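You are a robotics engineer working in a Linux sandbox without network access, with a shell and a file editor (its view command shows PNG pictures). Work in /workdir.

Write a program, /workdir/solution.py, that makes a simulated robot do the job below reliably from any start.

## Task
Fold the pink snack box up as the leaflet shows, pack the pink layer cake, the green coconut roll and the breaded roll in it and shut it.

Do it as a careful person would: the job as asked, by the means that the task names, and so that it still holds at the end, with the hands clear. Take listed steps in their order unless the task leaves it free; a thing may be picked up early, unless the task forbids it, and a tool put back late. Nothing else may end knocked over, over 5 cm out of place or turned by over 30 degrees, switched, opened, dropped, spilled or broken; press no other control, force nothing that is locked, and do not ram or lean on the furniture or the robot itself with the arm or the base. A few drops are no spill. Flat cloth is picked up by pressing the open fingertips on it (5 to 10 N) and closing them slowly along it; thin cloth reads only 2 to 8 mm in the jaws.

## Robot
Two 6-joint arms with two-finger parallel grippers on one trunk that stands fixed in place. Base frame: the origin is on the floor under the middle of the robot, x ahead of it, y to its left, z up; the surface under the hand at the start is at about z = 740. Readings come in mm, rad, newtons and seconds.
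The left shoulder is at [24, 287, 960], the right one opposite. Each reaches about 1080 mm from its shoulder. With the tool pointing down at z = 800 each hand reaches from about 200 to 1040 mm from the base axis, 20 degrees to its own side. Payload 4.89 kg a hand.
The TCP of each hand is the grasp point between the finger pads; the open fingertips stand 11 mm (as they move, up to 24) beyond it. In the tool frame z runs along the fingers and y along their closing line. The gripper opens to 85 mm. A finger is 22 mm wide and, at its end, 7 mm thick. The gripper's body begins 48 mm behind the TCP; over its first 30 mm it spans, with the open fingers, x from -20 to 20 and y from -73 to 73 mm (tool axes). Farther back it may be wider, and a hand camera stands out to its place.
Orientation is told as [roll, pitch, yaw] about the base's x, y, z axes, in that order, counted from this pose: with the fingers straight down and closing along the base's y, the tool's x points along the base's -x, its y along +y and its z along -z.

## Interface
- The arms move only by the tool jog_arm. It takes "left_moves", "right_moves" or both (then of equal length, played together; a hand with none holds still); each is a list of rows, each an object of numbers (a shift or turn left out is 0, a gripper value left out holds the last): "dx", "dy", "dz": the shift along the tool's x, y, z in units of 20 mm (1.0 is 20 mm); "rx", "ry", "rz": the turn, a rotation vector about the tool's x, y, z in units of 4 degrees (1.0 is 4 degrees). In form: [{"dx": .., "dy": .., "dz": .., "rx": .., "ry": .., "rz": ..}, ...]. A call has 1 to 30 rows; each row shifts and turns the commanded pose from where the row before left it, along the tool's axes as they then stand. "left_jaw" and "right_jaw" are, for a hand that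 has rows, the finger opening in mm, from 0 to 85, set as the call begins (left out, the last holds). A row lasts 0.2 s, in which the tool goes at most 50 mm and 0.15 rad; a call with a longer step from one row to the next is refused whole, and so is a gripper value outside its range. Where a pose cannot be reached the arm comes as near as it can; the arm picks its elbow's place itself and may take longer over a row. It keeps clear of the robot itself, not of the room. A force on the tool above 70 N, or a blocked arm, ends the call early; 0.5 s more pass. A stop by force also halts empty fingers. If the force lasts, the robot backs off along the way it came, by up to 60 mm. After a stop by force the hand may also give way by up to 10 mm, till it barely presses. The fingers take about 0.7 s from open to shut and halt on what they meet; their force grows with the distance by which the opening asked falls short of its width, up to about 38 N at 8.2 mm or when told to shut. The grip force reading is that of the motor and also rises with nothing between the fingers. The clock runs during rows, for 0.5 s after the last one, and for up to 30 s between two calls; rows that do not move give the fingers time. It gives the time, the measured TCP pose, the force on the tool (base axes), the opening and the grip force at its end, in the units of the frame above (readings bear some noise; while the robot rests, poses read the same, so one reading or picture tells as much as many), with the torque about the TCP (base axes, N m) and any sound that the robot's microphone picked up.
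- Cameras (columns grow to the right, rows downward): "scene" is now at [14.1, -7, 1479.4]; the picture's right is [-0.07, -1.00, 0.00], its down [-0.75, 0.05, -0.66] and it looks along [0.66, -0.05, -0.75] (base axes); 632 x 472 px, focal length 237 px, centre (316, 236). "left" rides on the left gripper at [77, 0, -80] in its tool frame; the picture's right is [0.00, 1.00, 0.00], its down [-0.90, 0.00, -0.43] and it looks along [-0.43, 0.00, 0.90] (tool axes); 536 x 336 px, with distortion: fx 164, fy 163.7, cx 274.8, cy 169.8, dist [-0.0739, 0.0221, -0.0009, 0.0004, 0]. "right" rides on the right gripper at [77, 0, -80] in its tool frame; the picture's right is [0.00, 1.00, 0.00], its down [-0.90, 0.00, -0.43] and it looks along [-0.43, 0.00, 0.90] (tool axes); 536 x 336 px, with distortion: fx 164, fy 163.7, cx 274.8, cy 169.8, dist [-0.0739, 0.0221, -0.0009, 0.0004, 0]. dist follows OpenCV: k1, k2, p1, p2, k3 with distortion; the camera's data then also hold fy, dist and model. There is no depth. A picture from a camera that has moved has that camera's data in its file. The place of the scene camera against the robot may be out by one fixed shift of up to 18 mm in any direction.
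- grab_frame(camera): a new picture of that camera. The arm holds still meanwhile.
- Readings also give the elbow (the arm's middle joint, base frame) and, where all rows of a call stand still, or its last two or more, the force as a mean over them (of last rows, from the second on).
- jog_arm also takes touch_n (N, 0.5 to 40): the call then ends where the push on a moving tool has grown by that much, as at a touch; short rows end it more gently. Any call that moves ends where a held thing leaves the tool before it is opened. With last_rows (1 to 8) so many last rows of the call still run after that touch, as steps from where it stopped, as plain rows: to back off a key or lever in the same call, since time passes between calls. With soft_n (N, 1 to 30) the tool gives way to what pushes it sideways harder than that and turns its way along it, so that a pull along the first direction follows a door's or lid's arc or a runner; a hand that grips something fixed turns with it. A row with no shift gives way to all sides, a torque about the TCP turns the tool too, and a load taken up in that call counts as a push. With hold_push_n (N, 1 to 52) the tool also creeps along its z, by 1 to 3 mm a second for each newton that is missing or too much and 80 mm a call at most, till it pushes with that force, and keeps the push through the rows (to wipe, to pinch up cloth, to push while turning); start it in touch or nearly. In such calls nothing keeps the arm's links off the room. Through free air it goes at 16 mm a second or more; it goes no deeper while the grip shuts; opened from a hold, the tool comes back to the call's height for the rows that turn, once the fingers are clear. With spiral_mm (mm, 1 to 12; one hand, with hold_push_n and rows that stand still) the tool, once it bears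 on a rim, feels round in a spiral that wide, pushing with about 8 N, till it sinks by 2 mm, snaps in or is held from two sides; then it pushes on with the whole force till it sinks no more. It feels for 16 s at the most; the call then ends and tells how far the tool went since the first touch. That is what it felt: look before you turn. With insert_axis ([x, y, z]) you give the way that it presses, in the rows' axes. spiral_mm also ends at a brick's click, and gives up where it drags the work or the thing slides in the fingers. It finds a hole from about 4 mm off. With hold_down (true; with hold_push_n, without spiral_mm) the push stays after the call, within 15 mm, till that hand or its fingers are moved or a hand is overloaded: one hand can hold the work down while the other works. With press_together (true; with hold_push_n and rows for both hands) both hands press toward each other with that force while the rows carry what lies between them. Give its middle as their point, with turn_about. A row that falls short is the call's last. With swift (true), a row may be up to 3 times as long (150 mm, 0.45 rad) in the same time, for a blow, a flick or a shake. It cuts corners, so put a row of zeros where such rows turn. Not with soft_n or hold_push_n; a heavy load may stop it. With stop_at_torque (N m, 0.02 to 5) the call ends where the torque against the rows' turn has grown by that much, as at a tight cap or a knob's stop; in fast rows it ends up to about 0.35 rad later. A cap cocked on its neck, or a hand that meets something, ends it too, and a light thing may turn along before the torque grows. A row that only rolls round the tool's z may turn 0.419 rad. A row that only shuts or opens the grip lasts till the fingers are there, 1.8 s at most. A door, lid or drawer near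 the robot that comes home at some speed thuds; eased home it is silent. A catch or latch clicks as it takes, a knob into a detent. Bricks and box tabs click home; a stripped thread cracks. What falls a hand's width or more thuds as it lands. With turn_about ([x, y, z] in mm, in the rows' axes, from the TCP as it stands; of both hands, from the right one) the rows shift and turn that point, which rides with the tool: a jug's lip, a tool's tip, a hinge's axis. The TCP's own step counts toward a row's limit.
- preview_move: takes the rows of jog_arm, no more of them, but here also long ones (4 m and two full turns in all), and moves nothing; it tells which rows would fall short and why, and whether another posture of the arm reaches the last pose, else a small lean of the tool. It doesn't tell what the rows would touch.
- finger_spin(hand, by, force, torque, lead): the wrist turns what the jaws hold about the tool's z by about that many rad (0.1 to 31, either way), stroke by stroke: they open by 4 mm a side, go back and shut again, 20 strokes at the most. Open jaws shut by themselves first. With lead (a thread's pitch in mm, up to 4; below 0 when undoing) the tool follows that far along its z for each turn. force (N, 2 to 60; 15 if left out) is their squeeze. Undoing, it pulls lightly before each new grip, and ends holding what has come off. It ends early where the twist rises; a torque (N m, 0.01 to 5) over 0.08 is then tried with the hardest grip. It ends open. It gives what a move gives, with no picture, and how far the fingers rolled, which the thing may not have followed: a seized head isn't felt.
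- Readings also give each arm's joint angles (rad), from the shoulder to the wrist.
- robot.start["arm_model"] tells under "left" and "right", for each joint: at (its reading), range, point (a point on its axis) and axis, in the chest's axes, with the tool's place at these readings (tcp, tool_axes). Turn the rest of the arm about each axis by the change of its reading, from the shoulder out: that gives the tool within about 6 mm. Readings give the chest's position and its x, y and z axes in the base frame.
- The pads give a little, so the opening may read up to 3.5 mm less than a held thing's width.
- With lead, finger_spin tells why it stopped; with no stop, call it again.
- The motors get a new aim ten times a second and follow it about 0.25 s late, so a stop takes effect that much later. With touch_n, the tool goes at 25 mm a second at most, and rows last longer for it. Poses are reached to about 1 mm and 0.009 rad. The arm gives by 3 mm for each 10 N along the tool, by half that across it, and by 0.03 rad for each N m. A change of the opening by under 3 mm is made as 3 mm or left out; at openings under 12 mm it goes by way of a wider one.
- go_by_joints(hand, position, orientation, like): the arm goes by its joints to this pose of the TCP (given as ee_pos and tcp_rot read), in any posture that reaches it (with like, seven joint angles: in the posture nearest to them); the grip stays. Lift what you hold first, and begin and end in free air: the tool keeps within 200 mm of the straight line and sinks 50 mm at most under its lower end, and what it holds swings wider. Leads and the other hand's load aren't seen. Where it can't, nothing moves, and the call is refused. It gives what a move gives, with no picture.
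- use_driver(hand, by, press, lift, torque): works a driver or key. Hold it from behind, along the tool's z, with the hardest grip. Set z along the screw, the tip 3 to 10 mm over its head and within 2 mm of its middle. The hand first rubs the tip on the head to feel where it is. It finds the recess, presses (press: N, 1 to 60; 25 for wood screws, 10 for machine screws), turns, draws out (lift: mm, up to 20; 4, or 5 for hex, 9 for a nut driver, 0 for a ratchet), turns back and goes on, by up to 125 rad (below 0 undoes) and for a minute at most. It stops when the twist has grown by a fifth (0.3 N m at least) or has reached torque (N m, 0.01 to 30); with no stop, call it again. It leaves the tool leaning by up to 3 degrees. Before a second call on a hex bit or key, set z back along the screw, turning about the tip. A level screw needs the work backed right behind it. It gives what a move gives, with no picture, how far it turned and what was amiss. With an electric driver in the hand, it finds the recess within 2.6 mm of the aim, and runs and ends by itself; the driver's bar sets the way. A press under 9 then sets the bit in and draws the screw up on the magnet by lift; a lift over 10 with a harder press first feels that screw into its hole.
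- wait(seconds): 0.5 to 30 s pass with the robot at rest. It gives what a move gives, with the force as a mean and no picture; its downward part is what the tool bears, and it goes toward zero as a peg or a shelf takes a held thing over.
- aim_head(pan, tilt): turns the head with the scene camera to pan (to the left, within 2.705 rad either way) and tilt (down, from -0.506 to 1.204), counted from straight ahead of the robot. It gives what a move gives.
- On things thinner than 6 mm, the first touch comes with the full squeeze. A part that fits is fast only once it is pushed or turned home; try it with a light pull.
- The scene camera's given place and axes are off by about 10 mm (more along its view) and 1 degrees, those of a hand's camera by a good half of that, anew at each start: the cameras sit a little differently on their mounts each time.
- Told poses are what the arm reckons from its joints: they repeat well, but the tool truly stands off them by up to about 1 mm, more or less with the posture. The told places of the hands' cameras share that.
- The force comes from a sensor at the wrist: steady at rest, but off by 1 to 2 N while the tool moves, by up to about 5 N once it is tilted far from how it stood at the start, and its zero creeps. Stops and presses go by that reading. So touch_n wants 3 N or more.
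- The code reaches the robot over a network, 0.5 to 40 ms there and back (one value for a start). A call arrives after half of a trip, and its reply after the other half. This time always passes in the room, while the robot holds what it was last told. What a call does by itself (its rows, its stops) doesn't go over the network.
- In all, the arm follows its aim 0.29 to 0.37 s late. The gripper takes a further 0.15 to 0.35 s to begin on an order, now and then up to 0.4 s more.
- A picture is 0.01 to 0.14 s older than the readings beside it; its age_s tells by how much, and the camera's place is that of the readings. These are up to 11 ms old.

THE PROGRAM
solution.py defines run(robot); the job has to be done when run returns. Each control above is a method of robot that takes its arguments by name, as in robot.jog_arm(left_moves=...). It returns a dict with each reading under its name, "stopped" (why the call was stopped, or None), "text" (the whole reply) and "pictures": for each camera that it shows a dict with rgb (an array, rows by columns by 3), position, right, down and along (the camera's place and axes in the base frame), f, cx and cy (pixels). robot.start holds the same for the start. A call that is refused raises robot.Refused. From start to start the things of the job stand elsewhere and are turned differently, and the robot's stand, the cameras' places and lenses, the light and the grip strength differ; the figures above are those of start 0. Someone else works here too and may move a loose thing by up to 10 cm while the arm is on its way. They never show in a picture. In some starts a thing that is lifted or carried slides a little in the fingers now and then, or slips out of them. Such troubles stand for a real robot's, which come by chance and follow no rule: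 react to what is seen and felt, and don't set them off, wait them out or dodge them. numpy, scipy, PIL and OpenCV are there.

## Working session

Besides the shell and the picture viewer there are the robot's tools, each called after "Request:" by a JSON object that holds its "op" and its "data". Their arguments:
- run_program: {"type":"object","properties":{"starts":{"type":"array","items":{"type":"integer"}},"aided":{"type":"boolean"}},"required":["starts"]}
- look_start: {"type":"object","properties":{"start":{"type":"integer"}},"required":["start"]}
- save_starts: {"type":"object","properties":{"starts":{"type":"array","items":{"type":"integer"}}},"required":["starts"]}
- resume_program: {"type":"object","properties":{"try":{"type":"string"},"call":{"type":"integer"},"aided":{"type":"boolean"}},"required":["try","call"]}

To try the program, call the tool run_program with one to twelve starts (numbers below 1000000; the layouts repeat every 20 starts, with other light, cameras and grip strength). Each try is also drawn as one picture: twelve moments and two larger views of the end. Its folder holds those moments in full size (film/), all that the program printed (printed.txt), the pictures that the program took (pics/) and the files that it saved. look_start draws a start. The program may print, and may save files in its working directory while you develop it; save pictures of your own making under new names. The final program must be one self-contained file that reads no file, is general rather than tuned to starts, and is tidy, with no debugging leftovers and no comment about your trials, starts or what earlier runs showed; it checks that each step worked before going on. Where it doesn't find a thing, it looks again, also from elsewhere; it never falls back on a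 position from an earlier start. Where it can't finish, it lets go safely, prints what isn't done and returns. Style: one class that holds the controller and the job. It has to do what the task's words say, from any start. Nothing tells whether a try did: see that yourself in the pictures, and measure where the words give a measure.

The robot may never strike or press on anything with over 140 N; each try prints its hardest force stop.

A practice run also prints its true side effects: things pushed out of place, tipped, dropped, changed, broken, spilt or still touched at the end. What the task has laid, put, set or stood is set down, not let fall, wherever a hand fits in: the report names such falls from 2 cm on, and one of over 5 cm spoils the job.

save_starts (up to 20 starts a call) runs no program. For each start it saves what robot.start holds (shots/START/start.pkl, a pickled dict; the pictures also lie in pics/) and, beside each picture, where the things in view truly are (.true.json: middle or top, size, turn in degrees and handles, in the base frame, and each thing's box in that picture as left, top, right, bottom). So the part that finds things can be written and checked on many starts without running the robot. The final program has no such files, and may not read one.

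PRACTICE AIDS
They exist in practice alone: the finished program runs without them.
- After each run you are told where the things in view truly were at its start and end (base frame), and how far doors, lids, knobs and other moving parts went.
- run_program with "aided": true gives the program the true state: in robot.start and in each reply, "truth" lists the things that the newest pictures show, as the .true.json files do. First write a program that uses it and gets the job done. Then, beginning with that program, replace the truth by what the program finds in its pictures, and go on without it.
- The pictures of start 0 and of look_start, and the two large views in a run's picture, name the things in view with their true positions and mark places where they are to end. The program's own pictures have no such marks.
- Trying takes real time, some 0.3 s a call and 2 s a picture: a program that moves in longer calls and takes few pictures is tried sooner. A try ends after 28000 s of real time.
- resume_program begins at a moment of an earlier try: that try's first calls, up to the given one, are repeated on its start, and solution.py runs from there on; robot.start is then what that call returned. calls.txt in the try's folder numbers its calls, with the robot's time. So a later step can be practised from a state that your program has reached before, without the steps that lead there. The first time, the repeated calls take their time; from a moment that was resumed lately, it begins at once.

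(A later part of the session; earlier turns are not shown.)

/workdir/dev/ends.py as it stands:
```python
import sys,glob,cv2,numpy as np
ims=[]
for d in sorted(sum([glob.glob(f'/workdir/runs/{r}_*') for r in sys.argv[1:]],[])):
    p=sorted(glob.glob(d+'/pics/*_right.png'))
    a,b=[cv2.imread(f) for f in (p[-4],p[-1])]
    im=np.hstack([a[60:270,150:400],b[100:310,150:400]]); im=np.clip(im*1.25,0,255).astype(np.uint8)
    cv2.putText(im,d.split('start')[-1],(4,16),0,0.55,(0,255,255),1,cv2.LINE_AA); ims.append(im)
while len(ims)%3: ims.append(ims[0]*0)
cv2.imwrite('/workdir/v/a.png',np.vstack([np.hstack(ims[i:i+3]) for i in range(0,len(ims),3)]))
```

Request:
{"op": "run_program", "data": {"starts": [300,301,302,304,306,310,311,312,313,316,317,318]}}

```text
start 300: the program ran to its end; ended at 864 s after 446 calls; force stops 0; side effects: none; picture: runs/069_start300/film.png
truly, at the start (base frame, mm): pink snack box middle [639.0, 79.0, 741.0], turned 4.0 degrees; pink layer cake middle [565.0, -247.0, 754.0], turned -90.0 degrees; pink snack box inside top [639.0, 81.0, 743.0], turned 4.0 degrees; green coconut roll middle [640.0, -241.0, 755.0], turned -86.0 degrees; breaded roll middle [715.0, -236.0, 755.0], turned -82.0 degrees; pink snack box left side middle [528.0, 71.0, 741.0], turned to -0.0 degrees (shut 90.0, open 0.0); pink snack box left back ear middle [521.0, 162.0, 741.0], turned to 0.0 degrees (shut 90.0, open 0.0); pink snack box back wall middle [632.0, 171.0, 741.0], turned to -0.0 degrees (shut 90.0, open 0.0); pink snack box left front ear middle [535.0, -21.0, 741.0], turned to -0.0 degrees (shut 90.0, open 0.0); pink snack box front wall middle [646.0, -12.0, 741.0], turned to -0.0 degrees (shut 90.0, open 0.0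); pink snack box left lid wing middle [525.0, 252.0, 741.0], turned to 0.0 degrees (shut 90.0, open 0.0); pink snack box lid middle [626.0, 257.0, 741.0], turned to -0.0 degrees (shut 90.0, open 0.0); pink snack box wall top middle [648.0, -41.0, 741.0], turned to -0.0 degrees (shut 90.0, open 0.0); square bamboo tray middle [638.0, -480.0, 751.0], turned -90.0 degrees; steel cake dish middle [640.0, -241.0, 744.0], turned -86.0 degrees; pink snack box inner wall middle [650.0, -69.0, 741.0], turned to -0.0 degrees (shut 90.0, open 0.0)
truly, at the end (base frame, mm): pink snack box wall top middle [602.0, -30.0, 791.0], turned to 93.1 degrees (shut 90.0, open 0.0); pink snack box front wall middle [602.0, -34.0, 767.0], turned to 89.4 degrees (shut 90.0, open 0.0); pink snack box lid flap middle [602.0, -22.0, 771.0], turned to 87.0 degrees (shut 90.0, open 0.0); pink snack box inner wall middle [602.0, -26.0, 766.0], turned to 86.0 degrees (shut 90.0, open 0.0); steel cake dish middle [640.0, -241.0, 744.0], turned -86.0 degrees; pink snack box lid middle [601.0, 40.0, 791.0], turned to 92.6 degrees (shut 90.0, open 0.0); pink snack box left lid wing middle [520.0, 36.0, 773.0], turned to 92.4 degrees (shut 90.0, open 0.0); pink snack box left side middle [515.0, 32.0, 767.0], turned to 89.9 degrees (shut 90.0, open 0.0); pink snack box right side middle [688.0, 35.0, 767.0], turned to 90.1 degrees (shut 90.0, open 0.0); leaflet middle [924.0, 40.0, 873.0], turned -90.0 degrees; square bamboo tray middle [638.0, -480.0, 751.0], turned -90.0 degrees; carrier handle middle [880.0, -370.0, 748.0], turned -90.0 degrees
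truly, parts that move: pink snack box left side turns from 90 (shut) to 0 (open) degrees: -0 at the start, -0 to 147.6 on the way, 89.9 at the end; pink snack box left back ear turns from 90 (shut) to 0 (open) degrees: 0 at the start, -31.5 to 162.3 on the way, 90.5 at the end; pink snack box back wall turns from 90 (shut) to 0 (open) degrees: -0 at the start, -0 to 90.7 on the way, 87 at the end; pink snack box left front ear turns from 90 (shut) to 0 (open) degrees: -0 at the start, -31.6 to 155.3 on the way, 89.6 at the end; pink snack box front wall turns from 90 (shut) to 0 (open) degrees: -0 at the start, -0 to 90.6 on the way, 89.4 at the end; pink snack box left lid wing turns from 90 (shut) to 0 (open) degrees: 0 at the start, 0 to 157.7 on the way, 92.4 at the end; pink snack box lid turns from 90 (shut) to 0 (open) degrees: -0 at the start, -0 to 92.6 on the way, 92.6 at the end; pink snack box wall top turns from 90 (shut) to 0 (open) degrees: -0 at the start, -0 to 97.9 on the way, 93.1 at the end
The box is folded, packed and shut.

start 301: the program ran to its end; ended at 923 s after 467 calls; force stops 0; side effects: none; picture: runs/069_start301/film.png
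truly, at the start (base frame, mm): pink snack box middle [669.0, 57.0, 741.0], turned 9.0 degrees; pink layer cake middle [567.0, -208.0, 754.0], turned -92.0 degrees; pink snack box inside top [669.0, 58.0, 743.0], turned 9.0 degrees; green coconut roll middle [642.0, -206.0, 755.0], turned -88.0 degrees; breaded roll middle [717.0, -204.0, 755.0], turned -84.0 degrees; pink snack box left back ear middle [544.0, 129.0, 741.0], turned to 0.0 degrees (shut 90.0, open 0.0); pink snack box left lid wing middle [541.0, 219.0, 741.0], turned to 0.0 degrees (shut 90.0, open 0.0); pink snack box left side middle [559.0, 39.0, 741.0], turned to -0.0 degrees (shut 90.0, open 0.0); pink snack box back wall middle [654.0, 147.0, 741.0], turned to -0.0 degrees (shut 90.0, open 0.0); pink snack box lid middle [640.0, 233.0, 741.0], turned to -0.0 degrees (shut 90.0, open 0.0); steel cake dish middle [642.0, -206.0, 744.0], turned -88.0 degrees; pink snack box left front ear middle [573.0, -52.0, 741.0], turned to -0.0 degrees (shut 90.0, open 0.0); pink snack box lid flap middle [627.0, 313.0, 741.0], turned to 0.0 degrees (shut 90.0, open 0.0); pink snack box front wall middle [683.0, -34.0, 741.0], turned to -0.0 degrees (shut 90.0, open 0.0); pink snack box right back ear middle [764.0, 164.0, 741.0], turned to 0.0 degrees (shut 90.0, open 0.0); pink snack box right lid wing middle [739.0, 252.0, 741.0], turned to 0.0 degrees (shut 90.0, open 0.0)
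truly, at the end (base frame, mm): pink snack box wall top middle [601.0, 6.0, 791.0], turned to 93.7 degrees (shut 90.0, open 0.0); pink snack box front wall middle [601.0, 2.0, 767.0], turned to 89.4 degrees (shut 90.0, open 0.0); pink snack box lid flap middle [601.0, 14.0, 772.0], turned to 87.5 degrees (shut 90.0, open 0.0); pink snack box inner wall middle [601.0, 10.0, 766.0], turned to 85.5 degrees (shut 90.0, open 0.0); steel cake dish middle [642.0, -206.0, 744.0], turned -88.0 degrees; pink snack box lid middle [599.0, 76.0, 792.0], turned to 92.1 degrees (shut 90.0, open 0.0); pink snack box left lid wing middle [519.0, 72.0, 773.0], turned to 93.2 degrees (shut 90.0, open 0.0); pink snack box left side middle [513.0, 67.0, 767.0], turned to 89.9 degrees (shut 90.0, open 0.0); pink snack box right side middle [686.0, 71.0, 767.0], turned to 89.8 degrees (shut 90.0, open 0.0); leaflet middle [924.0, 40.0, 873.0], turned -90.0 degrees; square bamboo tray middle [638.0, -480.0, 751.0], turned -90.0 degrees; carrier handle middle [880.0, -370.0, 748.0], turned -90.0 degrees
truly, parts that move: pink snack box left back ear turns from 90 (shut) to 0 (open) degrees: 0 at the start, -42.1 to 160.6 on the way, 90.7 at the end; pink snack box left lid wing turns from 90 (shut) to 0 (open) degrees: 0 at the start, -0.1 to 159.1 on the way, 93.2 at the end; pink snack box left side turns from 90 (shut) to 0 (open) degrees: -0 at the start, -0 to 150.1 on the way, 89.9 at the end; pink snack box back wall turns from 90 (shut) to 0 (open) degrees: -0 at the start, -0 to 90.7 on the way, 86.8 at the end; pink snack box lid turns from 90 (shut) to 0 (open) degrees: -0 at the start, -0 to 92.1 on the way, 92.1 at the end; pink snack box left front ear turns from 90 (shut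) to 0 (open) degrees: -0 at the start, -42.1 to 152.6 on the way, 89.6 at the end; pink snack box lid flap turns from 90 (shut) to 0 (open) degrees: 0 at the start, 0 to 110.9 on the way, 87.5 at the end; pink snack box front wall turns from 90 (shut) to 0 (open) degrees: -0 at the start, -0 to 90.6 on the way, 89.4 at the end
The box is folded, packed and shut.

start 302: the program ran to its end; ended at 889 s after 460 calls; force stops 0; side effects: none; picture: runs/069_start302/film.png
truly, at the start (base frame, mm): pink snack box middle [656.0, 71.0, 741.0], turned -11.0 degrees; pink layer cake middle [575.0, -205.0, 754.0], turned -96.0 degrees; pink snack box inside top [656.0, 72.0, 743.0], turned -11.0 degrees; green coconut roll middle [650.0, -207.0, 755.0], turned -92.0 degrees; breaded roll middle [725.0, -209.0, 755.0], turned -88.0 degrees; square bamboo tray middle [638.0, -480.0, 751.0], turned -90.0 degrees; steel cake dish middle [650.0, -207.0, 744.0], turned -92.0 degrees; pink snack box left back ear middle [563.0, 181.0, 741.0], turned to 0.0 degrees (shut 90.0, open 0.0); pink snack box left side middle [546.0, 92.0, 741.0], turned to -0.0 degrees (shut 90.0, open 0.0); pink snack box left lid wing middle [591.0, 268.0, 741.0], turned to 0.0 degrees (shut 90.0, open 0.0); pink snack box back wall middle [673.0, 161.0, 741.0], turned to -0.0 degrees (shut 90.0, open 0.0); pink snack box lid middle [689.0, 246.0, 741.0], turned to -0.0 degrees (shut 90.0, open 0.0); pink snack box left front ear middle [529.0, 1.0, 741.0], turned to -0.0 degrees (shut 90.0, open 0.0); red tin middle [830.0, -530.0, 763.0], turned -90.0 degrees; pink snack box lid flap middle [705.0, 326.0, 741.0], turned to 0.0 degrees (shut 90.0, open 0.0); pink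 snack box inner wall middle [628.0, -75.0, 741.0], turned to -0.0 degrees (shut 90.0, open 0.0)
truly, at the end (base frame, mm): pink snack box wall top middle [589.0, 4.0, 791.0], turned to 92.9 degrees (shut 90.0, open 0.0); pink snack box front wall middle [589.0, 0.0, 767.0], turned to 89.4 degrees (shut 90.0, open 0.0); pink snack box lid flap middle [589.0, 12.0, 772.0], turned to 87.5 degrees (shut 90.0, open 0.0); steel cake dish middle [650.0, -207.0, 744.0], turned -92.0 degrees; pink snack box lid middle [591.0, 74.0, 792.0], turned to 92.1 degrees (shut 90.0, open 0.0); pink snack box left side middle [504.0, 70.0, 767.0], turned to 89.9 degrees (shut 90.0, open 0.0); pink snack box right side middle [677.0, 65.0, 767.0], turned to 90.0 degrees (shut 90.0, open 0.0); pink snack box back wall middle [593.0, 135.0, 767.0], turned to 87.4 degrees (shut 90.0, open 0.0); leaflet middle [924.0, 40.0, 873.0], turned -90.0 degrees; square bamboo tray middle [638.0, -480.0, 751.0], turned -90.0 degrees
truly, parts that move: pink snack box left back ear turns from 90 (shut) to 0 (open) degrees: 0 at the start, -46.1 to 162.9 on the way, 89.4 at the end; pink snack box left side turns from 90 (shut) to 0 (open) degrees: -0 at the start, -0.1 to 151.1 on the way, 89.9 at the end; pink snack box left lid wing turns from 90 (shut) to 0 (open) degrees: 0 at the start, 0 to 158.2 on the way, 92.6 at the end; pink snack box back wall turns from 90 (shut) to 0 (open) degrees: -0 at the start, -0.1 to 90.7 on the way, 87.4 at the end; pink snack box lid turns from 90 (shut) to 0 (open) degrees: -0 at the start, -0 to 92.1 on the way, 92.1 at the end; pink snack box left front ear turns from 90 (shut) to 0 (open) degrees: -0 at the start, -46.2 to 154.1 on the way, 89.6 at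 the end; pink snack box lid flap turns from 90 (shut) to 0 (open) degrees: 0 at the start, 0 to 111 on the way, 87.5 at the end; pink snack box inner wall turns from 90 (shut) to 0 (open) degrees: -0 at the start, -1.5 to 109.3 on the way, 86.2 at the end
The box is folded, packed and shut.

start 304: the program ran to its end; ended at 853 s after 440 calls; force stops 0; side effects: none; picture: runs/069_start304/film.png
truly, at the start (base frame, mm): pink snack box middle [656.0, 20.0, 741.0], turned 5.0 degrees; pink layer cake middle [719.0, -253.0, 754.0], turned 81.0 degrees; pink snack box inside top [656.0, 22.0, 743.0], turned 5.0 degrees; green coconut roll middle [645.0, -247.0, 755.0], turned 85.0 degrees; breaded roll middle [570.0, -241.0, 755.0], turned 89.0 degrees; pink snack box back wall middle [648.0, 112.0, 741.0], turned to -0.0 degrees (shut 90.0, open 0.0); pink snack box lid middle [640.0, 198.0, 741.0], turned to -0.0 degrees (shut 90.0, open 0.0); pink snack box left back ear middle [537.0, 101.0, 741.0], turned to 0.0 degrees (shut 90.0, open 0.0); pink snack box left lid wing middle [539.0, 192.0, 741.0], turned to 0.0 degrees (shut 90.0, open 0.0); pink snack box left side middle [545.0, 10.0, 741.0], turned to -0.0 degrees (shut 90.0, open 0.0); pink snack box right back ear middle [759.0, 121.0, 741.0], turned to 0.0 degrees (shut 90.0, open 0.0); pink snack box right lid wing middle [740.0, 210.0, 741.0], turned to 0.0 degrees (shut 90.0, open 0.0); pink snack box lid flap middle [632.0, 279.0, 741.0], turned to 0.0 degrees (shut 90.0, open 0.0); square bamboo tray middle [638.0, -480.0, 751.0], turned -90.0 degrees; pink snack box right side middle [768.0, 31.0, 741.0], turned to -0.0 degrees (shut 90.0, open 0.0); pink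 snack box front wall middle [665.0, -71.0, 741.0], turned to -0.0 degrees (shut 90.0, open 0.0)
truly, at the end (base frame, mm): pink snack box wall top middle [600.0, -36.0, 791.0], turned to 93.3 degrees (shut 90.0, open 0.0); pink snack box front wall middle [600.0, -40.0, 767.0], turned to 89.4 degrees (shut 90.0, open 0.0); pink snack box lid flap middle [600.0, -28.0, 772.0], turned to 87.4 degrees (shut 90.0, open 0.0); pink snack box inner wall middle [600.0, -32.0, 766.0], turned to 85.9 degrees (shut 90.0, open 0.0); steel cake dish middle [645.0, -247.0, 744.0], turned 85.0 degrees; pink snack box lid middle [599.0, 34.0, 792.0], turned to 92.2 degrees (shut 90.0, open 0.0); pink snack box left side middle [512.0, 25.0, 767.0], turned to 89.9 degrees (shut 90.0, open 0.0); pink snack box right side middle [685.0, 29.0, 767.0], turned to 89.8 degrees (shut 90.0, open 0.0); square bamboo tray middle [638.0, -480.0, 751.0], turned -90.0 degrees; leaflet middle [924.0, 40.0, 873.0], turned -90.0 degrees; carrier handle middle [880.0, -370.0, 748.0], turned -90.0 degrees
truly, parts that move: pink snack box back wall turns from 90 (shut) to 0 (open) degrees: -0 at the start, -0.1 to 90.7 on the way, 87.1 at the end; pink snack box lid turns from 90 (shut) to 0 (open) degrees: -0 at the start, -0 to 92.2 on the way, 92.2 at the end; pink snack box left back ear turns from 90 (shut) to 0 (open) degrees: 0 at the start, -42.7 to 161.2 on the way, 89.8 at the end; pink snack box left lid wing turns from 90 (shut) to 0 (open) degrees: 0 at the start, 0 to 158.4 on the way, 93 at the end; pink snack box left side turns from 90 (shut) to 0 (open) degrees: -0 at the start, -0.1 to 150.2 on the way, 89.9 at the end; pink snack box right back ear turns from 90 (shut) to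 0 (open) degrees: 0 at the start, -28.7 to 163.2 on the way, 89.7 at the end; pink snack box right lid wing turns from 90 (shut) to 0 (open) degrees: 0 at the start, 0 to 160.3 on the way, 94 at the end; pink snack box lid flap turns from 90 (shut) to 0 (open) degrees: 0 at the start, 0 to 112.2 on the way, 87.4 at the end
The box is folded, packed and shut.

start 306: the program ran to its end; ended at 857 s after 445 calls; force stops 0; side effects: none; picture: runs/069_start306/film.png
truly, at the start (base frame, mm): pink snack box middle [665.0, 69.0, 741.0], turned 10.0 degrees; pink layer cake middle [576.0, -213.0, 754.0], turned -96.0 degrees; pink snack box inside top [664.0, 70.0, 743.0], turned 10.0 degrees; green coconut roll middle [651.0, -216.0, 755.0], turned -92.0 degrees; breaded roll middle [725.0, -219.0, 755.0], turned -88.0 degrees; square bamboo tray middle [638.0, -480.0, 751.0], turned -90.0 degrees; red tin middle [830.0, -530.0, 763.0], turned -90.0 degrees; pink snack box left back ear middle [540.0, 140.0, 741.0], turned to 0.0 degrees (shut 90.0, open 0.0); pink snack box left side middle [555.0, 50.0, 741.0], turned to -0.0 degrees (shut 90.0, open 0.0); steel cake dish middle [651.0, -216.0, 744.0], turned -92.0 degrees; pink snack box back wall middle [649.0, 159.0, 741.0], turned to -0.0 degrees (shut 90.0, open 0.0); pink snack box left lid wing middle [535.0, 231.0, 741.0], turned to 0.0 degrees (shut 90.0, open 0.0); carrier handle middle [880.0, -370.0, 748.0], turned -90.0 degrees; pink snack box left front ear middle [570.0, -41.0, 741.0], turned to -0.0 degrees (shut 90.0, open 0.0); pink snack box lid middle [635.0, 245.0, 741.0], turned to -0.0 degrees (shut 90.0, open 0.0); pink snack box front wall middle [680.0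, -22.0, 741.0], turned to -0.0 degrees (shut 90.0, open 0.0)
truly, at the end (base frame, mm): pink snack box wall top middle [604.0, -8.0, 791.0], turned to 93.4 degrees (shut 90.0, open 0.0); pink snack box front wall middle [604.0, -11.0, 767.0], turned to 89.4 degrees (shut 90.0, open 0.0); pink snack box lid flap middle [604.0, 1.0, 771.0], turned to 87.3 degrees (shut 90.0, open 0.0); pink snack box inner wall middle [604.0, -4.0, 766.0], turned to 85.8 degrees (shut 90.0, open 0.0); steel cake dish middle [651.0, -216.0, 744.0], turned -92.0 degrees; pink snack box lid middle [602.0, 63.0, 792.0], turned to 92.4 degrees (shut 90.0, open 0.0); pink snack box left lid wing middle [521.0, 58.0, 773.0], turned to 93.4 degrees (shut 90.0, open 0.0); pink snack box left side middle [515.0, 53.0, 767.0], turned to 89.8 degrees (shut 90.0, open 0.0); pink snack box right side middle [689.0, 58.0, 767.0], turned to 89.8 degrees (shut 90.0, open 0.0); leaflet middle [924.0, 40.0, 873.0], turned -90.0 degrees; square bamboo tray middle [638.0, -480.0, 751.0], turned -90.0 degrees; carrier handle middle [880.0, -370.0, 748.0], turned -90.0 degrees
truly, parts that move: pink snack box left back ear turns from 90 (shut) to 0 (open) degrees: 0 at the start, -34.3 to 164.2 on the way, 89.4 at the end; pink snack box left side turns from 90 (shut) to 0 (open) degrees: -0 at the start, -0 to 148.2 on the way, 89.8 at the end; pink snack box back wall turns from 90 (shut) to 0 (open) degrees: -0 at the start, -0.2 to 90.7 on the way, 87.2 at the end; pink snack box left lid wing turns from 90 (shut) to 0 (open) degrees: 0 at the start, 0 to 159.3 on the way, 93.4 at the end; pink snack box left front ear turns from 90 (shut) to 0 (open) degrees: -0 at the start, -34.4 to 153.5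 on the way, 89.6 at the end; pink snack box lid turns from 90 (shut) to 0 (open) degrees: -0 at the start, -0 to 92.4 on the way, 92.4 at the end; pink snack box front wall turns from 90 (shut) to 0 (open) degrees: -0 at the start, -0 to 90.5 on the way, 89.4 at the end; pink snack box right side turns from 90 (shut) to 0 (open) degrees: -0 at the start, -0 to 146.7 on the way, 89.8 at the end
The box is folded, packed and shut.

start 310: the program ran to its end; ended at 888 s after 447 calls; force stops 0; side effects: none; picture: runs/069_start310/film.png
truly, at the start (base frame, mm): pink snack box middle [673.0, 30.0, 741.0], turned 5.0 degrees; pink layer cake middle [585.0, -215.0, 754.0], turned -100.0 degrees; pink snack box inside top [673.0, 32.0, 743.0], turned 5.0 degrees; green coconut roll middle [660.0, -223.0, 755.0], turned -96.0 degrees; breaded roll middle [735.0, -231.0, 755.0], turned -92.0 degrees; pink snack box lid middle [659.0, 208.0, 741.0], turned to -0.0 degrees (shut 90.0, open 0.0); pink snack box left lid wing middle [558.0, 203.0, 741.0], turned to 0.0 degrees (shut 90.0, open 0.0); pink snack box lid flap middle [652.0, 290.0, 741.0], turned to 0.0 degrees (shut 90.0, open 0.0); pink snack box back wall middle [666.0, 122.0, 741.0], turned to -0.0 degrees (shut 90.0, open 0.0); pink snack box left back ear middle [555.0, 112.0, 741.0], turned to 0.0 degrees (shut 90.0, open 0.0); pink snack box right lid wing middle [759.0, 219.0, 741.0], turned to 0.0 degrees (shut 90.0, open 0.0); pink snack box right back ear middle [777.0, 130.0, 741.0], turned to 0.0 degrees (shut 90.0, open 0.0); pink snack box left side middle [562.0, 21.0, 741.0], turned to -0.0 degrees (shut 90.0, open 0.0); steel cake dish middle [660.0, -223.0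, 744.0], turned -96.0 degrees; square bamboo tray middle [638.0, -480.0, 751.0], turned -90.0 degrees; pink snack box right side middle [784.0, 39.0, 741.0], turned to -0.0 degrees (shut 90.0, open 0.0)
truly, at the end (base frame, mm): pink snack box wall top middle [597.0, -15.0, 791.0], turned to 93.1 degrees (shut 90.0, open 0.0); pink snack box front wall middle [597.0, -19.0, 767.0], turned to 89.4 degrees (shut 90.0, open 0.0); pink snack box lid flap middle [597.0, -7.0, 770.0], turned to 86.8 degrees (shut 90.0, open 0.0); steel cake dish middle [660.0, -223.0, 744.0], turned -96.0 degrees; pink snack box lid middle [596.0, 55.0, 791.0], turned to 92.8 degrees (shut 90.0, open 0.0); pink snack box left side middle [510.0, 47.0, 767.0], turned to 90.4 degrees (shut 90.0, open 0.0); pink snack box right side middle [682.0, 50.0, 767.0], turned to 89.8 degrees (shut 90.0, open 0.0); leaflet middle [918.0, 35.0, 873.0], turned -89.0 degrees; square bamboo tray middle [638.0, -480.0, 751.0], turned -90.0 degrees; carrier handle middle [880.0, -370.0, 748.0], turned -90.0 degrees
truly, parts that move: pink snack box lid turns from 90 (shut) to 0 (open) degrees: -0 at the start, -0 to 92.8 on the way, 92.8 at the end; pink snack box left lid wing turns from 90 (shut) to 0 (open) degrees: 0 at the start, 0 to 160.4 on the way, 94.2 at the end; pink snack box lid flap turns from 90 (shut) to 0 (open) degrees: 0 at the start, 0 to 110.9 on the way, 86.8 at the end; pink snack box back wall turns from 90 (shut) to 0 (open) degrees: -0 at the start, -0 to 90.7 on the way, 87.3 at the end; pink snack box left back ear turns from 90 (shut) to 0 (open) degrees: 0 at the start, -39.8 to 163.2 on the way, 89.5 at the end; pink snack box right lid wing turns from 90 (shut) to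 0 (open) degrees: 0 at the start, 0 to 160.5 on the way, 94 at the end; pink snack box right back ear turns from 90 (shut) to 0 (open) degrees: 0 at the start, -27.9 to 162.2 on the way, 89.4 at the end; pink snack box left side turns from 90 (shut) to 0 (open) degrees: -0 at the start, -0 to 149.5 on the way, 90.4 at the end
The box is folded, packed and shut.

start 311: the program ran to its end; ended at 877 s after 453 calls; force stops 0; side effects: none; picture: runs/069_start311/film.png
truly, at the start (base frame, mm): pink snack box middle [668.0, 47.0, 741.0], turned -1.0 degrees; pink layer cake middle [594.0, -227.0, 754.0], turned -85.0 degrees; pink snack box inside top [668.0, 49.0, 743.0], turned -1.0 degrees; green coconut roll middle [669.0, -215.0, 755.0], turned -81.0 degrees; breaded roll middle [743.0, -204.0, 755.0], turned -77.0 degrees; square bamboo tray middle [638.0, -480.0, 751.0], turned -90.0 degrees; pink snack box left back ear middle [557.0, 140.0, 741.0], turned to 0.0 degrees (shut 90.0, open 0.0); steel cake dish middle [668.0, -215.0, 744.0], turned -81.0 degrees; pink snack box left side middle [556.0, 49.0, 741.0], turned to -0.0 degrees (shut 90.0, open 0.0); pink snack box left lid wing middle [569.0, 230.0, 741.0], turned to 0.0 degrees (shut 90.0, open 0.0); pink snack box back wall middle [669.0, 139.0, 741.0], turned to -0.0 degrees (shut 90.0, open 0.0); pink snack box lid middle [670.0, 226.0, 741.0], turned to -0.0 degrees (shut 90.0, open 0.0); sambal pot middle [565.0, -660.0, 753.0], turned -90.0 degrees; pink snack box left front ear middle [555.0, -44.0, 741.0], turned to -0.0 degrees (shut 90.0, open 0.0); pink snack box front wall middle [667.0, -44.0, 741.0], turned to -0.0 degrees (shut 90.0, open 0.0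); pink snack box lid flap middle [671.0, 308.0, 741.0], turned to 0.0 degrees (shut 90.0, open 0.0)
truly, at the end (base frame, mm): pink snack box wall top middle [599.0, -4.0, 791.0], turned to 93.1 degrees (shut 90.0, open 0.0); pink snack box front wall middle [599.0, -8.0, 767.0], turned to 89.4 degrees (shut 90.0, open 0.0); pink snack box lid flap middle [599.0, 4.0, 771.0], turned to 87.3 degrees (shut 90.0, open 0.0); steel cake dish middle [668.0, -215.0, 744.0], turned -81.0 degrees; pink snack box lid middle [598.0, 66.0, 792.0], turned to 92.3 degrees (shut 90.0, open 0.0); pink snack box left lid wing middle [518.0, 63.0, 773.0], turned to 93.9 degrees (shut 90.0, open 0.0); pink snack box left side middle [512.0, 59.0, 767.0], turned to 89.8 degrees (shut 90.0, open 0.0); pink snack box right side middle [685.0, 60.0, 767.0], turned to 89.8 degrees (shut 90.0, open 0.0); pink snack box back wall middle [598.0, 127.0, 767.0], turned to 87.5 degrees (shut 90.0, open 0.0); leaflet middle [924.0, 40.0, 873.0], turned -90.0 degrees; square bamboo tray middle [638.0, -480.0, 751.0], turned -90.0 degrees; carrier handle middle [880.0, -370.0, 748.0], turned -90.0 degrees
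truly, parts that move: pink snack box left back ear turns from 90 (shut) to 0 (open) degrees: 0 at the start, -39.4 to 162.4 on the way, 89.4 at the end; pink snack box left side turns from 90 (shut) to 0 (open) degrees: -0 at the start, -0 to 149.4 on the way, 89.8 at the end; pink snack box left lid wing turns from 90 (shut) to 0 (open) degrees: 0 at the start, 0 to 159.9 on the way, 93.9 at the end; pink snack box back wall turns from 90 (shut) to 0 (open) degrees: -0 at the start, -0 to 90.7 on the way, 87.5 at the end; pink snack box lid turns from 90 (shut) to 0 (open) degrees: -0 at the start, -0 to 92.3 on the way, 92.3 at the end; pink snack box left front ear turns from 90 (shut) to 0 (open) degrees: -0 at the start, -39.5 to 153.7 on the way, 89.6 at the end; pink snack box front wall turns from 90 (shut) to 0 (open) degrees: -0 at the start, -0 to 90.5 on the way, 89.4 at the end; pink snack box lid flap turns from 90 (shut) to 0 (open) degrees: 0 at the start, 0 to 113.4 on the way, 87.3 at the end
The box is folded, packed and shut.

start 312: the program ran to its end; ended at 864 s after 451 calls; force stops 0; side effects: none; picture: runs/069_start312/film.png
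truly, at the start (base frame, mm): pink snack box middle [620.0, 7.0, 741.0], turned -3.0 degrees; pink layer cake middle [563.0, -265.0, 754.0], turned -90.0 degrees; pink snack box inside top [620.0, 9.0, 743.0], turned -3.0 degrees; green coconut roll middle [638.0, -260.0, 755.0], turned -86.0 degrees; breaded roll middle [713.0, -255.0, 755.0], turned -82.0 degrees; pink snack box lid middle [629.0, 185.0, 741.0], turned to -0.0 degrees (shut 90.0, open 0.0); pink snack box back wall middle [625.0, 99.0, 741.0], turned to -0.0 degrees (shut 90.0, open 0.0); pink snack box left lid wing middle [529.0, 193.0, 741.0], turned to 0.0 degrees (shut 90.0, open 0.0); pink snack box lid flap middle [633.0, 267.0, 741.0], turned to 0.0 degrees (shut 90.0, open 0.0); square bamboo tray middle [638.0, -480.0, 751.0], turned -90.0 degrees; pink snack box right lid wing middle [730.0, 183.0, 741.0], turned to 0.0 degrees (shut 90.0, open 0.0); pink snack box left back ear middle [513.0, 104.0, 741.0], turned to 0.0 degrees (shut 90.0, open 0.0); pink snack box right back ear middle [736.0, 93.0, 741.0], turned to 0.0 degrees (shut 90.0, open 0.0); steel cake dish middle [638.0, -260.0, 744.0], turned -86.0 degrees; pink snack box left side middle [509.0, 13.0, 741.0], turned to -0.0 degrees (shut 90.0, open 0.0); pink snack box right side middle [732.0, 2.0, 741.0], turned to -0.0 degrees (shut 90.0, open 0.0)
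truly, at the end (base frame, mm): pink snack box wall top middle [596.0, -49.0, 791.0], turned to 92.9 degrees (shut 90.0, open 0.0); pink snack box front wall middle [596.0, -52.0, 767.0], turned to 89.4 degrees (shut 90.0, open 0.0); pink snack box lid flap middle [597.0, -41.0, 771.0], turned to 87.3 degrees (shut 90.0, open 0.0); pink snack box inner wall middle [596.0, -45.0, 767.0], turned to 86.3 degrees (shut 90.0, open 0.0); steel cake dish middle [638.0, -260.0, 744.0], turned -86.0 degrees; pink snack box lid middle [600.0, 22.0, 792.0], turned to 92.3 degrees (shut 90.0, open 0.0); pink snack box left lid wing middle [519.0, 22.0, 773.0], turned to 93.3 degrees (shut 90.0, open 0.0); pink snack box left side middle [513.0, 19.0, 767.0], turned to 89.9 degrees (shut 90.0, open 0.0); pink snack box right side middle [685.0, 10.0, 767.0], turned to 90.8 degrees (shut 90.0, open 0.0); pink snack box back wall middle [603.0, 82.0, 767.0], turned to 87.5 degrees (shut 90.0, open 0.0); square bamboo tray middle [638.0, -480.0, 751.0], turned -90.0 degrees; leaflet middle [920.0, 37.0, 873.0], turned -89.0 degrees; carrier handle middle [881.0, -370.0, 748.0], turned -90.0 degrees
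truly, parts that move: pink snack box lid turns from 90 (shut) to 0 (open) degrees: -0 at the start, -0.1 to 92.3 on the way, 92.3 at the end; pink snack box back wall turns from 90 (shut) to 0 (open) degrees: -0 at the start, -0.1 to 90.7 on the way, 87.5 at the end; pink snack box left lid wing turns from 90 (shut) to 0 (open) degrees: 0 at the start, 0 to 159.4 on the way, 93.3 at the end; pink snack box lid flap turns from 90 (shut) to 0 (open) degrees: 0 at the start, 0 to 110.4 on the way, 87.3 at the end; pink snack box right lid wing turns from 90 (shut) to 0 (open) degrees: 0 at the start, 0 to 158.1 on the way, 92.6 at the end; pink snack box left back ear turns from 90 (shut) to 0 (open) degrees: 0 at the start, -44.6 to 162.4 on the way, 89.4 at the end; pink snack box right back ear turns from 90 (shut) to 0 (open) degrees: 0 at the start, -27.9 to 163.5 on the way, 89.5 at the end; pink snack box left side turns from 90 (shut) to 0 (open) degrees: -0 at the start, -0 to 150.7 on the way, 89.9 at the end
The box is folded, packed and shut.

start 313: the program ran to its end; ended at 873 s after 447 calls; force stops 0; side effects: none; picture: runs/069_start313/film.png
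truly, at the start (base frame, mm): pink snack box middle [649.0, 43.0, 741.0], turned 16.0 degrees; pink layer cake middle [586.0, -201.0, 754.0], turned -103.0 degrees; pink snack box inside top [649.0, 45.0, 743.0], turned 16.0 degrees; green coconut roll middle [660.0, -213.0, 755.0], turned -99.0 degrees; breaded roll middle [734.0, -226.0, 755.0], turned -95.0 degrees; square bamboo tray middle [638.0, -480.0, 751.0], turned -90.0 degrees; pink snack box lid middle [600.0, 214.0, 741.0], turned to -0.0 degrees (shut 90.0, open 0.0); steel cake dish middle [660.0, -213.0, 744.0], turned -99.0 degrees; pink snack box back wall middle [624.0, 131.0, 741.0], turned to -0.0 degrees (shut 90.0, open 0.0); pink snack box left lid wing middle [503.0, 190.0, 741.0], turned to 0.0 degrees (shut 90.0, open 0.0); pink snack box lid flap middle [577.0, 293.0, 741.0], turned to 0.0 degrees (shut 90.0, open 0.0); pink snack box right lid wing middle [696.0, 245.0, 741.0], turned to 0.0 degrees (shut 90.0, open 0.0); pink snack box left back ear middle [517.0, 100.0, 741.0], turned to 0.0 degrees (shut 90.0, open 0.0); pink snack box right back ear middle [731.0, 161.0, 741.0], turned to 0.0 degrees (shut 90.0, open 0.0); pink snack box left side middle [542.0, 12.0, 741.0], turned to -0.0 degrees (shut 90.0, open 0.0); pink snack box right side middle [756.0, 74.0, 741.0], turned to -0.0 degrees (shut 90.0, open 0.0)
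truly, at the end (base frame, mm): pink snack box wall top middle [603.0, -4.0, 791.0], turned to 92.8 degrees (shut 90.0, open 0.0); pink snack box front wall middle [603.0, -8.0, 767.0], turned to 89.4 degrees (shut 90.0, open 0.0); pink snack box lid flap middle [602.0, 4.0, 772.0], turned to 87.7 degrees (shut 90.0, open 0.0); steel cake dish middle [660.0, -213.0, 744.0], turned -99.0 degrees; pink snack box lid middle [600.0, 66.0, 792.0], turned to 91.9 degrees (shut 90.0, open 0.0); pink snack box right side middle [686.0, 63.0, 767.0], turned to 90.0 degrees (shut 90.0, open 0.0); pink snack box left side middle [514.0, 55.0, 767.0], turned to 90.1 degrees (shut 90.0, open 0.0); leaflet middle [924.0, 40.0, 873.0], turned -90.0 degrees; square bamboo tray middle [638.0, -480.0, 751.0], turned -90.0 degrees; carrier handle middle [880.0, -370.0, 748.0], turned -90.0 degrees
truly, parts that move: pink snack box lid turns from 90 (shut) to 0 (open) degrees: -0 at the start, -0 to 91.9 on the way, 91.9 at the end; pink snack box back wall turns from 90 (shut) to 0 (open) degrees: -0 at the start, -0 to 90.7 on the way, 87 at the end; pink snack box left lid wing turns from 90 (shut) to 0 (open) degrees: 0 at the start, 0 to 160.2 on the way, 93.8 at the end; pink snack box lid flap turns from 90 (shut) to 0 (open) degrees: 0 at the start, 0 to 111.3 on the way, 87.7 at the end; pink snack box right lid wing turns from 90 (shut) to 0 (open) degrees: 0 at the start, 0 to 160 on the way, 93.8 at the end; pink snack box left back ear turns from 90 (shut) to 0 (open) degrees: 0 at the start, -32.5 to 162.8 on the way, 89.4 at the end; pink snack box right back ear turns from 90 (shut) to 0 (open) degrees: 0 at the start, -27.9 to 162.9 on the way, 89.4 at the end; pink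 snack box left side turns from 90 (shut) to 0 (open) degrees: -0 at the start, -0 to 147.8 on the way, 90.1 at the end
The box is folded, packed and shut.

start 316: the program ran to its end; ended at 884 s after 455 calls; force stops 0; side effects: none; picture: runs/069_start316/film.png
truly, at the start (base frame, mm): pink snack box middle [618.0, 28.0, 741.0], turned -20.0 degrees; pink layer cake middle [605.0, -233.0, 754.0], turned -93.0 degrees; pink snack box inside top [618.0, 30.0, 743.0], turned -20.0 degrees; green coconut roll middle [680.0, -231.0, 755.0], turned -89.0 degrees; breaded roll middle [755.0, -229.0, 755.0], turned -85.0 degrees; steel cake dish middle [680.0, -231.0, 744.0], turned -89.0 degrees; square bamboo tray middle [638.0, -480.0, 751.0], turned -90.0 degrees; pink snack box left lid wing middle [586.0, 233.0, 741.0], turned to 0.0 degrees (shut 90.0, open 0.0); pink snack box lid middle [679.0, 195.0, 741.0], turned to -0.0 degrees (shut 90.0, open 0.0); pink snack box back wall middle [649.0, 114.0, 741.0], turned to -0.0 degrees (shut 90.0, open 0.0); pink snack box left back ear middle [545.0, 152.0, 741.0], turned to 0.0 degrees (shut 90.0, open 0.0); pink snack box lid flap middle [708.0, 272.0, 741.0], turned to 0.0 degrees (shut 90.0, open 0.0); pink snack box inner wall middle [566.0, -111.0, 741.0], turned to -0.0 degrees (shut 90.0, open 0.0); pink snack box left side middle [513.0, 67.0, 741.0], turned to -0.0 degrees (shut 90.0, open 0.0); pink snack box right lid wing middle [775.0, 163.0, 741.0], turned to 0.0 degrees (shut 90.0, open 0.0); pink snack box right back ear middle [754.0, 75.0, 741.0], turned to 0.0 degrees (shut 90.0, open 0.0)
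truly, at the end (base frame, mm): pink snack box wall top middle [584.0, -17.0, 791.0], turned to 93.1 degrees (shut 90.0, open 0.0); pink snack box front wall middle [584.0, -20.0, 767.0], turned to 89.4 degrees (shut 90.0, open 0.0); pink snack box lid flap middle [584.0, -9.0, 771.0], turned to 87.3 degrees (shut 90.0, open 0.0); pink snack box inner wall middle [584.0, -13.0, 766.0], turned to 86.1 degrees (shut 90.0, open 0.0); steel cake dish middle [680.0, -231.0, 744.0], turned -89.0 degrees; pink snack box lid middle [586.0, 54.0, 792.0], turned to 92.3 degrees (shut 90.0, open 0.0); pink snack box left lid wing middle [505.0, 53.0, 773.0], turned to 92.7 degrees (shut 90.0, open 0.0); pink snack box left side middle [499.0, 49.0, 767.0], turned to 89.9 degrees (shut 90.0, open 0.0); pink snack box right side middle [672.0, 44.0, 767.0], turned to 90.0 degrees (shut 90.0, open 0.0); leaflet middle [924.0, 40.0, 873.0], turned -90.0 degrees; square bamboo tray middle [638.0, -480.0, 751.0], turned -90.0 degrees; carrier handle middle [881.0, -370.0, 748.0], turned -90.0 degrees
truly, parts that move: pink snack box left lid wing turns from 90 (shut) to 0 (open) degrees: 0 at the start, 0 to 158.5 on the way, 92.7 at the end; pink snack box lid turns from 90 (shut) to 0 (open) degrees: -0 at the start, -0 to 92.3 on the way, 92.3 at the end; pink snack box back wall turns from 90 (shut) to 0 (open) degrees: -0 at the start, -0.4 to 90.7 on the way, 86.8 at the end; pink snack box left back ear turns from 90 (shut) to 0 (open) degrees: 0 at the start, -41.6 to 163.7 on the way, 90.7 at the end; pink snack box lid flap turns from 90 (shut) to 0 (open) degrees: 0 at the start, 0 to 110.7 on the way, 87.3 at the end; pink snack box inner wall turns from 90 (shut) to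 0 (open) degrees: -0 at the start, -0.8 to 109.5 on the way, 86.1 at the end; pink snack box left side turns from 90 (shut) to 0 (open) degrees: -0 at the start, -0.3 to 149.9 on the way, 89.9 at the end; pink snack box right lid wing turns from 90 (shut) to 0 (open) degrees: 0 at the start, 0 to 159.3 on the way, 93.3 at the end
The box is folded, packed and shut.

start 317: the program ran to its end; ended at 901 s after 467 calls; force stops 0; side effects: none; picture: runs/069_start317/film.png
truly, at the start (base frame, mm): pink snack box middle [630.0, 43.0, 741.0], turned -18.0 degrees; pink layer cake middle [583.0, -237.0, 754.0], turned -93.0 degrees; pink snack box inside top [630.0, 45.0, 743.0], turned -18.0 degrees; green coconut roll middle [658.0, -236.0, 755.0], turned -89.0 degrees; breaded roll middle [733.0, -236.0, 755.0], turned -85.0 degrees; pink snack box left back ear middle [553.0, 165.0, 741.0], turned to 0.0 degrees (shut 90.0, open 0.0); pink snack box left side middle [524.0, 78.0, 741.0], turned to -0.0 degrees (shut 90.0, open 0.0); pink snack box back wall middle [659.0, 130.0, 741.0], turned to -0.0 degrees (shut 90.0, open 0.0); pink snack box left lid wing middle [592.0, 247.0, 741.0], turned to 0.0 degrees (shut 90.0, open 0.0); pink snack box left front ear middle [495.0, -9.0, 741.0], turned to -0.0 degrees (shut 90.0, open 0.0); pink snack box lid middle [686.0, 212.0, 741.0], turned to -0.0 degrees (shut 90.0, open 0.0); steel cake dish middle [658.0, -236.0, 744.0], turned -89.0 degrees; pink snack box front wall middle [601.0, -44.0, 741.0], turned to -0.0 degrees (shut 90.0, open 0.0); pink snack box wall top middle [592.0, -71.0, 741.0], turned to -0.0 degrees (shut 90.0, open 0.0); pink snack box lid flap middle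 [712.0, 290.0, 741.0], turned to 0.0 degrees (shut 90.0, open 0.0); pink snack box right back ear middle [764.0, 95.0, 741.0], turned to 0.0 degrees (shut 90.0, open 0.0)
truly, at the end (base frame, mm): pink snack box wall top middle [589.0, -25.0, 791.0], turned to 93.1 degrees (shut 90.0, open 0.0); pink snack box front wall middle [589.0, -29.0, 767.0], turned to 89.4 degrees (shut 90.0, open 0.0); pink snack box lid flap middle [590.0, -17.0, 771.0], turned to 87.1 degrees (shut 90.0, open 0.0); pink snack box inner wall middle [589.0, -21.0, 766.0], turned to 86.0 degrees (shut 90.0, open 0.0); steel cake dish middle [658.0, -236.0, 744.0], turned -89.0 degrees; pink snack box lid middle [592.0, 45.0, 791.0], turned to 92.5 degrees (shut 90.0, open 0.0); pink snack box left lid wing middle [511.0, 45.0, 773.0], turned to 94.3 degrees (shut 90.0, open 0.0); pink snack box left side middle [505.0, 41.0, 767.0], turned to 89.9 degrees (shut 90.0, open 0.0); pink snack box right side middle [678.0, 36.0, 767.0], turned to 90.0 degrees (shut 90.0, open 0.0); pink snack box back wall middle [594.0, 106.0, 767.0], turned to 87.5 degrees (shut 90.0, open 0.0); square bamboo tray middle [638.0, -480.0, 751.0], turned -90.0 degrees; leaflet middle [924.0, 40.0, 873.0], turned -90.0 degrees; carrier handle middle [881.0, -370.0, 748.0], turned -90.0 degrees
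truly, parts that move: pink snack box left back ear turns from 90 (shut) to 0 (open) degrees: 0 at the start, -43.6 to 161.9 on the way, 89.4 at the end; pink snack box left side turns from 90 (shut) to 0 (open) degrees: -0 at the start, -0.1 to 150.4 on the way, 89.9 at the end; pink snack box back wall turns from 90 (shut) to 0 (open) degrees: -0 at the start, -0.1 to 90.7 on the way, 87.5 at the end; pink snack box left lid wing turns from 90 (shut) to 0 (open) degrees: 0 at the start, 0 to 161.1 on the way, 94.3 at the end; pink snack box left front ear turns from 90 (shut) to 0 (open) degrees: -0 at the start, -43.6 to 150.6 on the way, 89.6 at the end; pink snack box lid turns from 90 (shut) to 0 (open) degrees: -0 at the start, -0 to 92.5 on the way, 92.5 at the end; pink snack box front wall turns from 90 (shut) to 0 (open) degrees: -0 at the start, -0 to 90.6 on the way, 89.4 at the end; pink snack box wall top turns from 90 (shut) to 0 (open) degrees: -0 at the start, -0 to 97.8 on the way, 93.1 at the end
The box is folded, packed and shut.

start 318: the program ran to its end; ended at 874 s after 448 calls; force stops 0; side effects: none; picture: runs/069_start318/film.png
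truly, at the start (base frame, mm): pink snack box middle [662.0, 69.0, 741.0], turned 15.0 degrees; pink layer cake middle [561.0, -222.0, 754.0], turned -94.0 degrees; pink snack box inside top [661.0, 70.0, 743.0], turned 15.0 degrees; green coconut roll middle [637.0, -222.0, 755.0], turned -90.0 degrees; breaded roll middle [711.0, -222.0, 755.0], turned -86.0 degrees; pink snack box left back ear middle [530.0, 128.0, 741.0], turned to 0.0 degrees (shut 90.0, open 0.0); pink snack box left side middle [554.0, 40.0, 741.0], turned to -0.0 degrees (shut 90.0, open 0.0); pink snack box left lid wing middle [518.0, 218.0, 741.0], turned to 0.0 degrees (shut 90.0, open 0.0); pink snack box back wall middle [638.0, 157.0, 741.0], turned to -0.0 degrees (shut 90.0, open 0.0); pink snack box lid middle [616.0, 241.0, 741.0], turned to -0.0 degrees (shut 90.0, open 0.0); pink snack box left front ear middle [578.0, -50.0, 741.0], turned to -0.0 degrees (shut 90.0, open 0.0); pink snack box lid flap middle [595.0, 320.0, 741.0], turned to 0.0 degrees (shut 90.0, open 0.0); steel cake dish middle [636.0, -222.0, 744.0], turned -90.0 degrees; pink snack box front wall middle [685.0, -20.0, 741.0], turned to -0.0 degrees (shut 90.0, open 0.0); pink snack box right back ear middle [746.0, 185.0, 741.0], turned to 0.0 degrees (shut 90.0, open 0.0); pink snack box right lid wing middle [712.0, 270.0, 741.0], turned to 0.0 degrees (shut 90.0, open 0.0)
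truly, at the end (base frame, mm): pink snack box wall top middle [601.0, -12.0, 791.0], turned to 93.3 degrees (shut 90.0, open 0.0); pink snack box front wall middle [601.0, -16.0, 767.0], turned to 89.4 degrees (shut 90.0, open 0.0); pink snack box lid flap middle [601.0, -4.0, 772.0], turned to 87.5 degrees (shut 90.0, open 0.0); steel cake dish middle [636.0, -222.0, 744.0], turned -90.0 degrees; pink snack box lid middle [600.0, 58.0, 792.0], turned to 92.1 degrees (shut 90.0, open 0.0); pink snack box left lid wing middle [519.0, 53.0, 773.0], turned to 93.9 degrees (shut 90.0, open 0.0); pink snack box left side middle [513.0, 49.0, 767.0], turned to 89.9 degrees (shut 90.0, open 0.0); pink snack box right side middle [686.0, 53.0, 767.0], turned to 89.8 degrees (shut 90.0, open 0.0); leaflet middle [924.0, 40.0, 873.0], turned -90.0 degrees; square bamboo tray middle [638.0, -480.0, 751.0], turned -90.0 degrees; carrier handle middle [880.0, -370.0, 748.0], turned -90.0 degrees
truly, parts that move: pink snack box left back ear turns from 90 (shut) to 0 (open) degrees: 0 at the start, -42.3 to 162.7 on the way, 89.6 at the end; pink snack box left side turns from 90 (shut) to 0 (open) degrees: -0 at the start, -0.1 to 150.1 on the way, 89.9 at the end; pink snack box left lid wing turns from 90 (shut) to 0 (open) degrees: 0 at the start, 0 to 160.1 on the way, 93.9 at the end; pink snack box back wall turns from 90 (shut) to 0 (open) degrees: -0 at the start, -0 to 90.7 on the way, 87 at the end; pink snack box lid turns from 90 (shut) to 0 (open) degrees: -0 at the start, -0 to 92.1 on the way, 92.1 at the end; pink snack box left front ear turns from 90 (shut) to 0 (open) degrees: -0 at the start, -42.3 to 151.8 on the way, 89.6 at the end; pink snack box lid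 flap turns from 90 (shut) to 0 (open) degrees: 0 at the start, 0 to 111.2 on the way, 87.5 at the end; pink snack box front wall turns from 90 (shut) to 0 (open) degrees: -0 at the start, -0 to 90.6 on the way, 89.4 at the end
The box is folded, packed and shut.
```

```bash
cd /workdir; cmp solution.py runs/069_start318/solution.py && echo same; python3 dev/ends.py 069; head -3 runs/069_start301/calls.txt | cut -c1-200; for d in runs/068_* runs/069_*; do echo "$d pics $(ls $d/pics/*.png 2>/dev/null | wc -l) stops $(grep -ci 'stopp\|left the tool' $d/calls.txt)"; done; for d in runs/068_* runs/069_*; do grep -il "left the tool" $d/*.txt; done
```

```text
same
1 1.5 s jog_arm
2 2.9 s jog_arm
3 3.0 s grab_frame
runs/068_start203 pics 65 stops 0
runs/068_start205 pics 67 stops 0
runs/068_start207 pics 65 stops 0
runs/068_start208 pics 65 stops 0
runs/068_start209 pics 65 stops 0
runs/068_start214 pics 65 stops 0
runs/068_start215 pics 65 stops 0
runs/068_start228 pics 65 stops 0
runs/069_start300 pics 65 stops 0
runs/069_start301 pics 66 stops 0
runs/069_start302 pics 65 stops 0
runs/069_start304 pics 65 stops 0
runs/069_start306 pics 65 stops 0
runs/069_start310 pics 65 stops 0
runs/069_start311 pics 65 stops 0
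runs/069_start312 pics 64 stops 0
runs/069_start313 pics 65 stops 0
runs/069_start316 pics 65 stops 0
runs/069_start317 pics 66 stops 0
runs/069_start318 pics 65 stops 0
```

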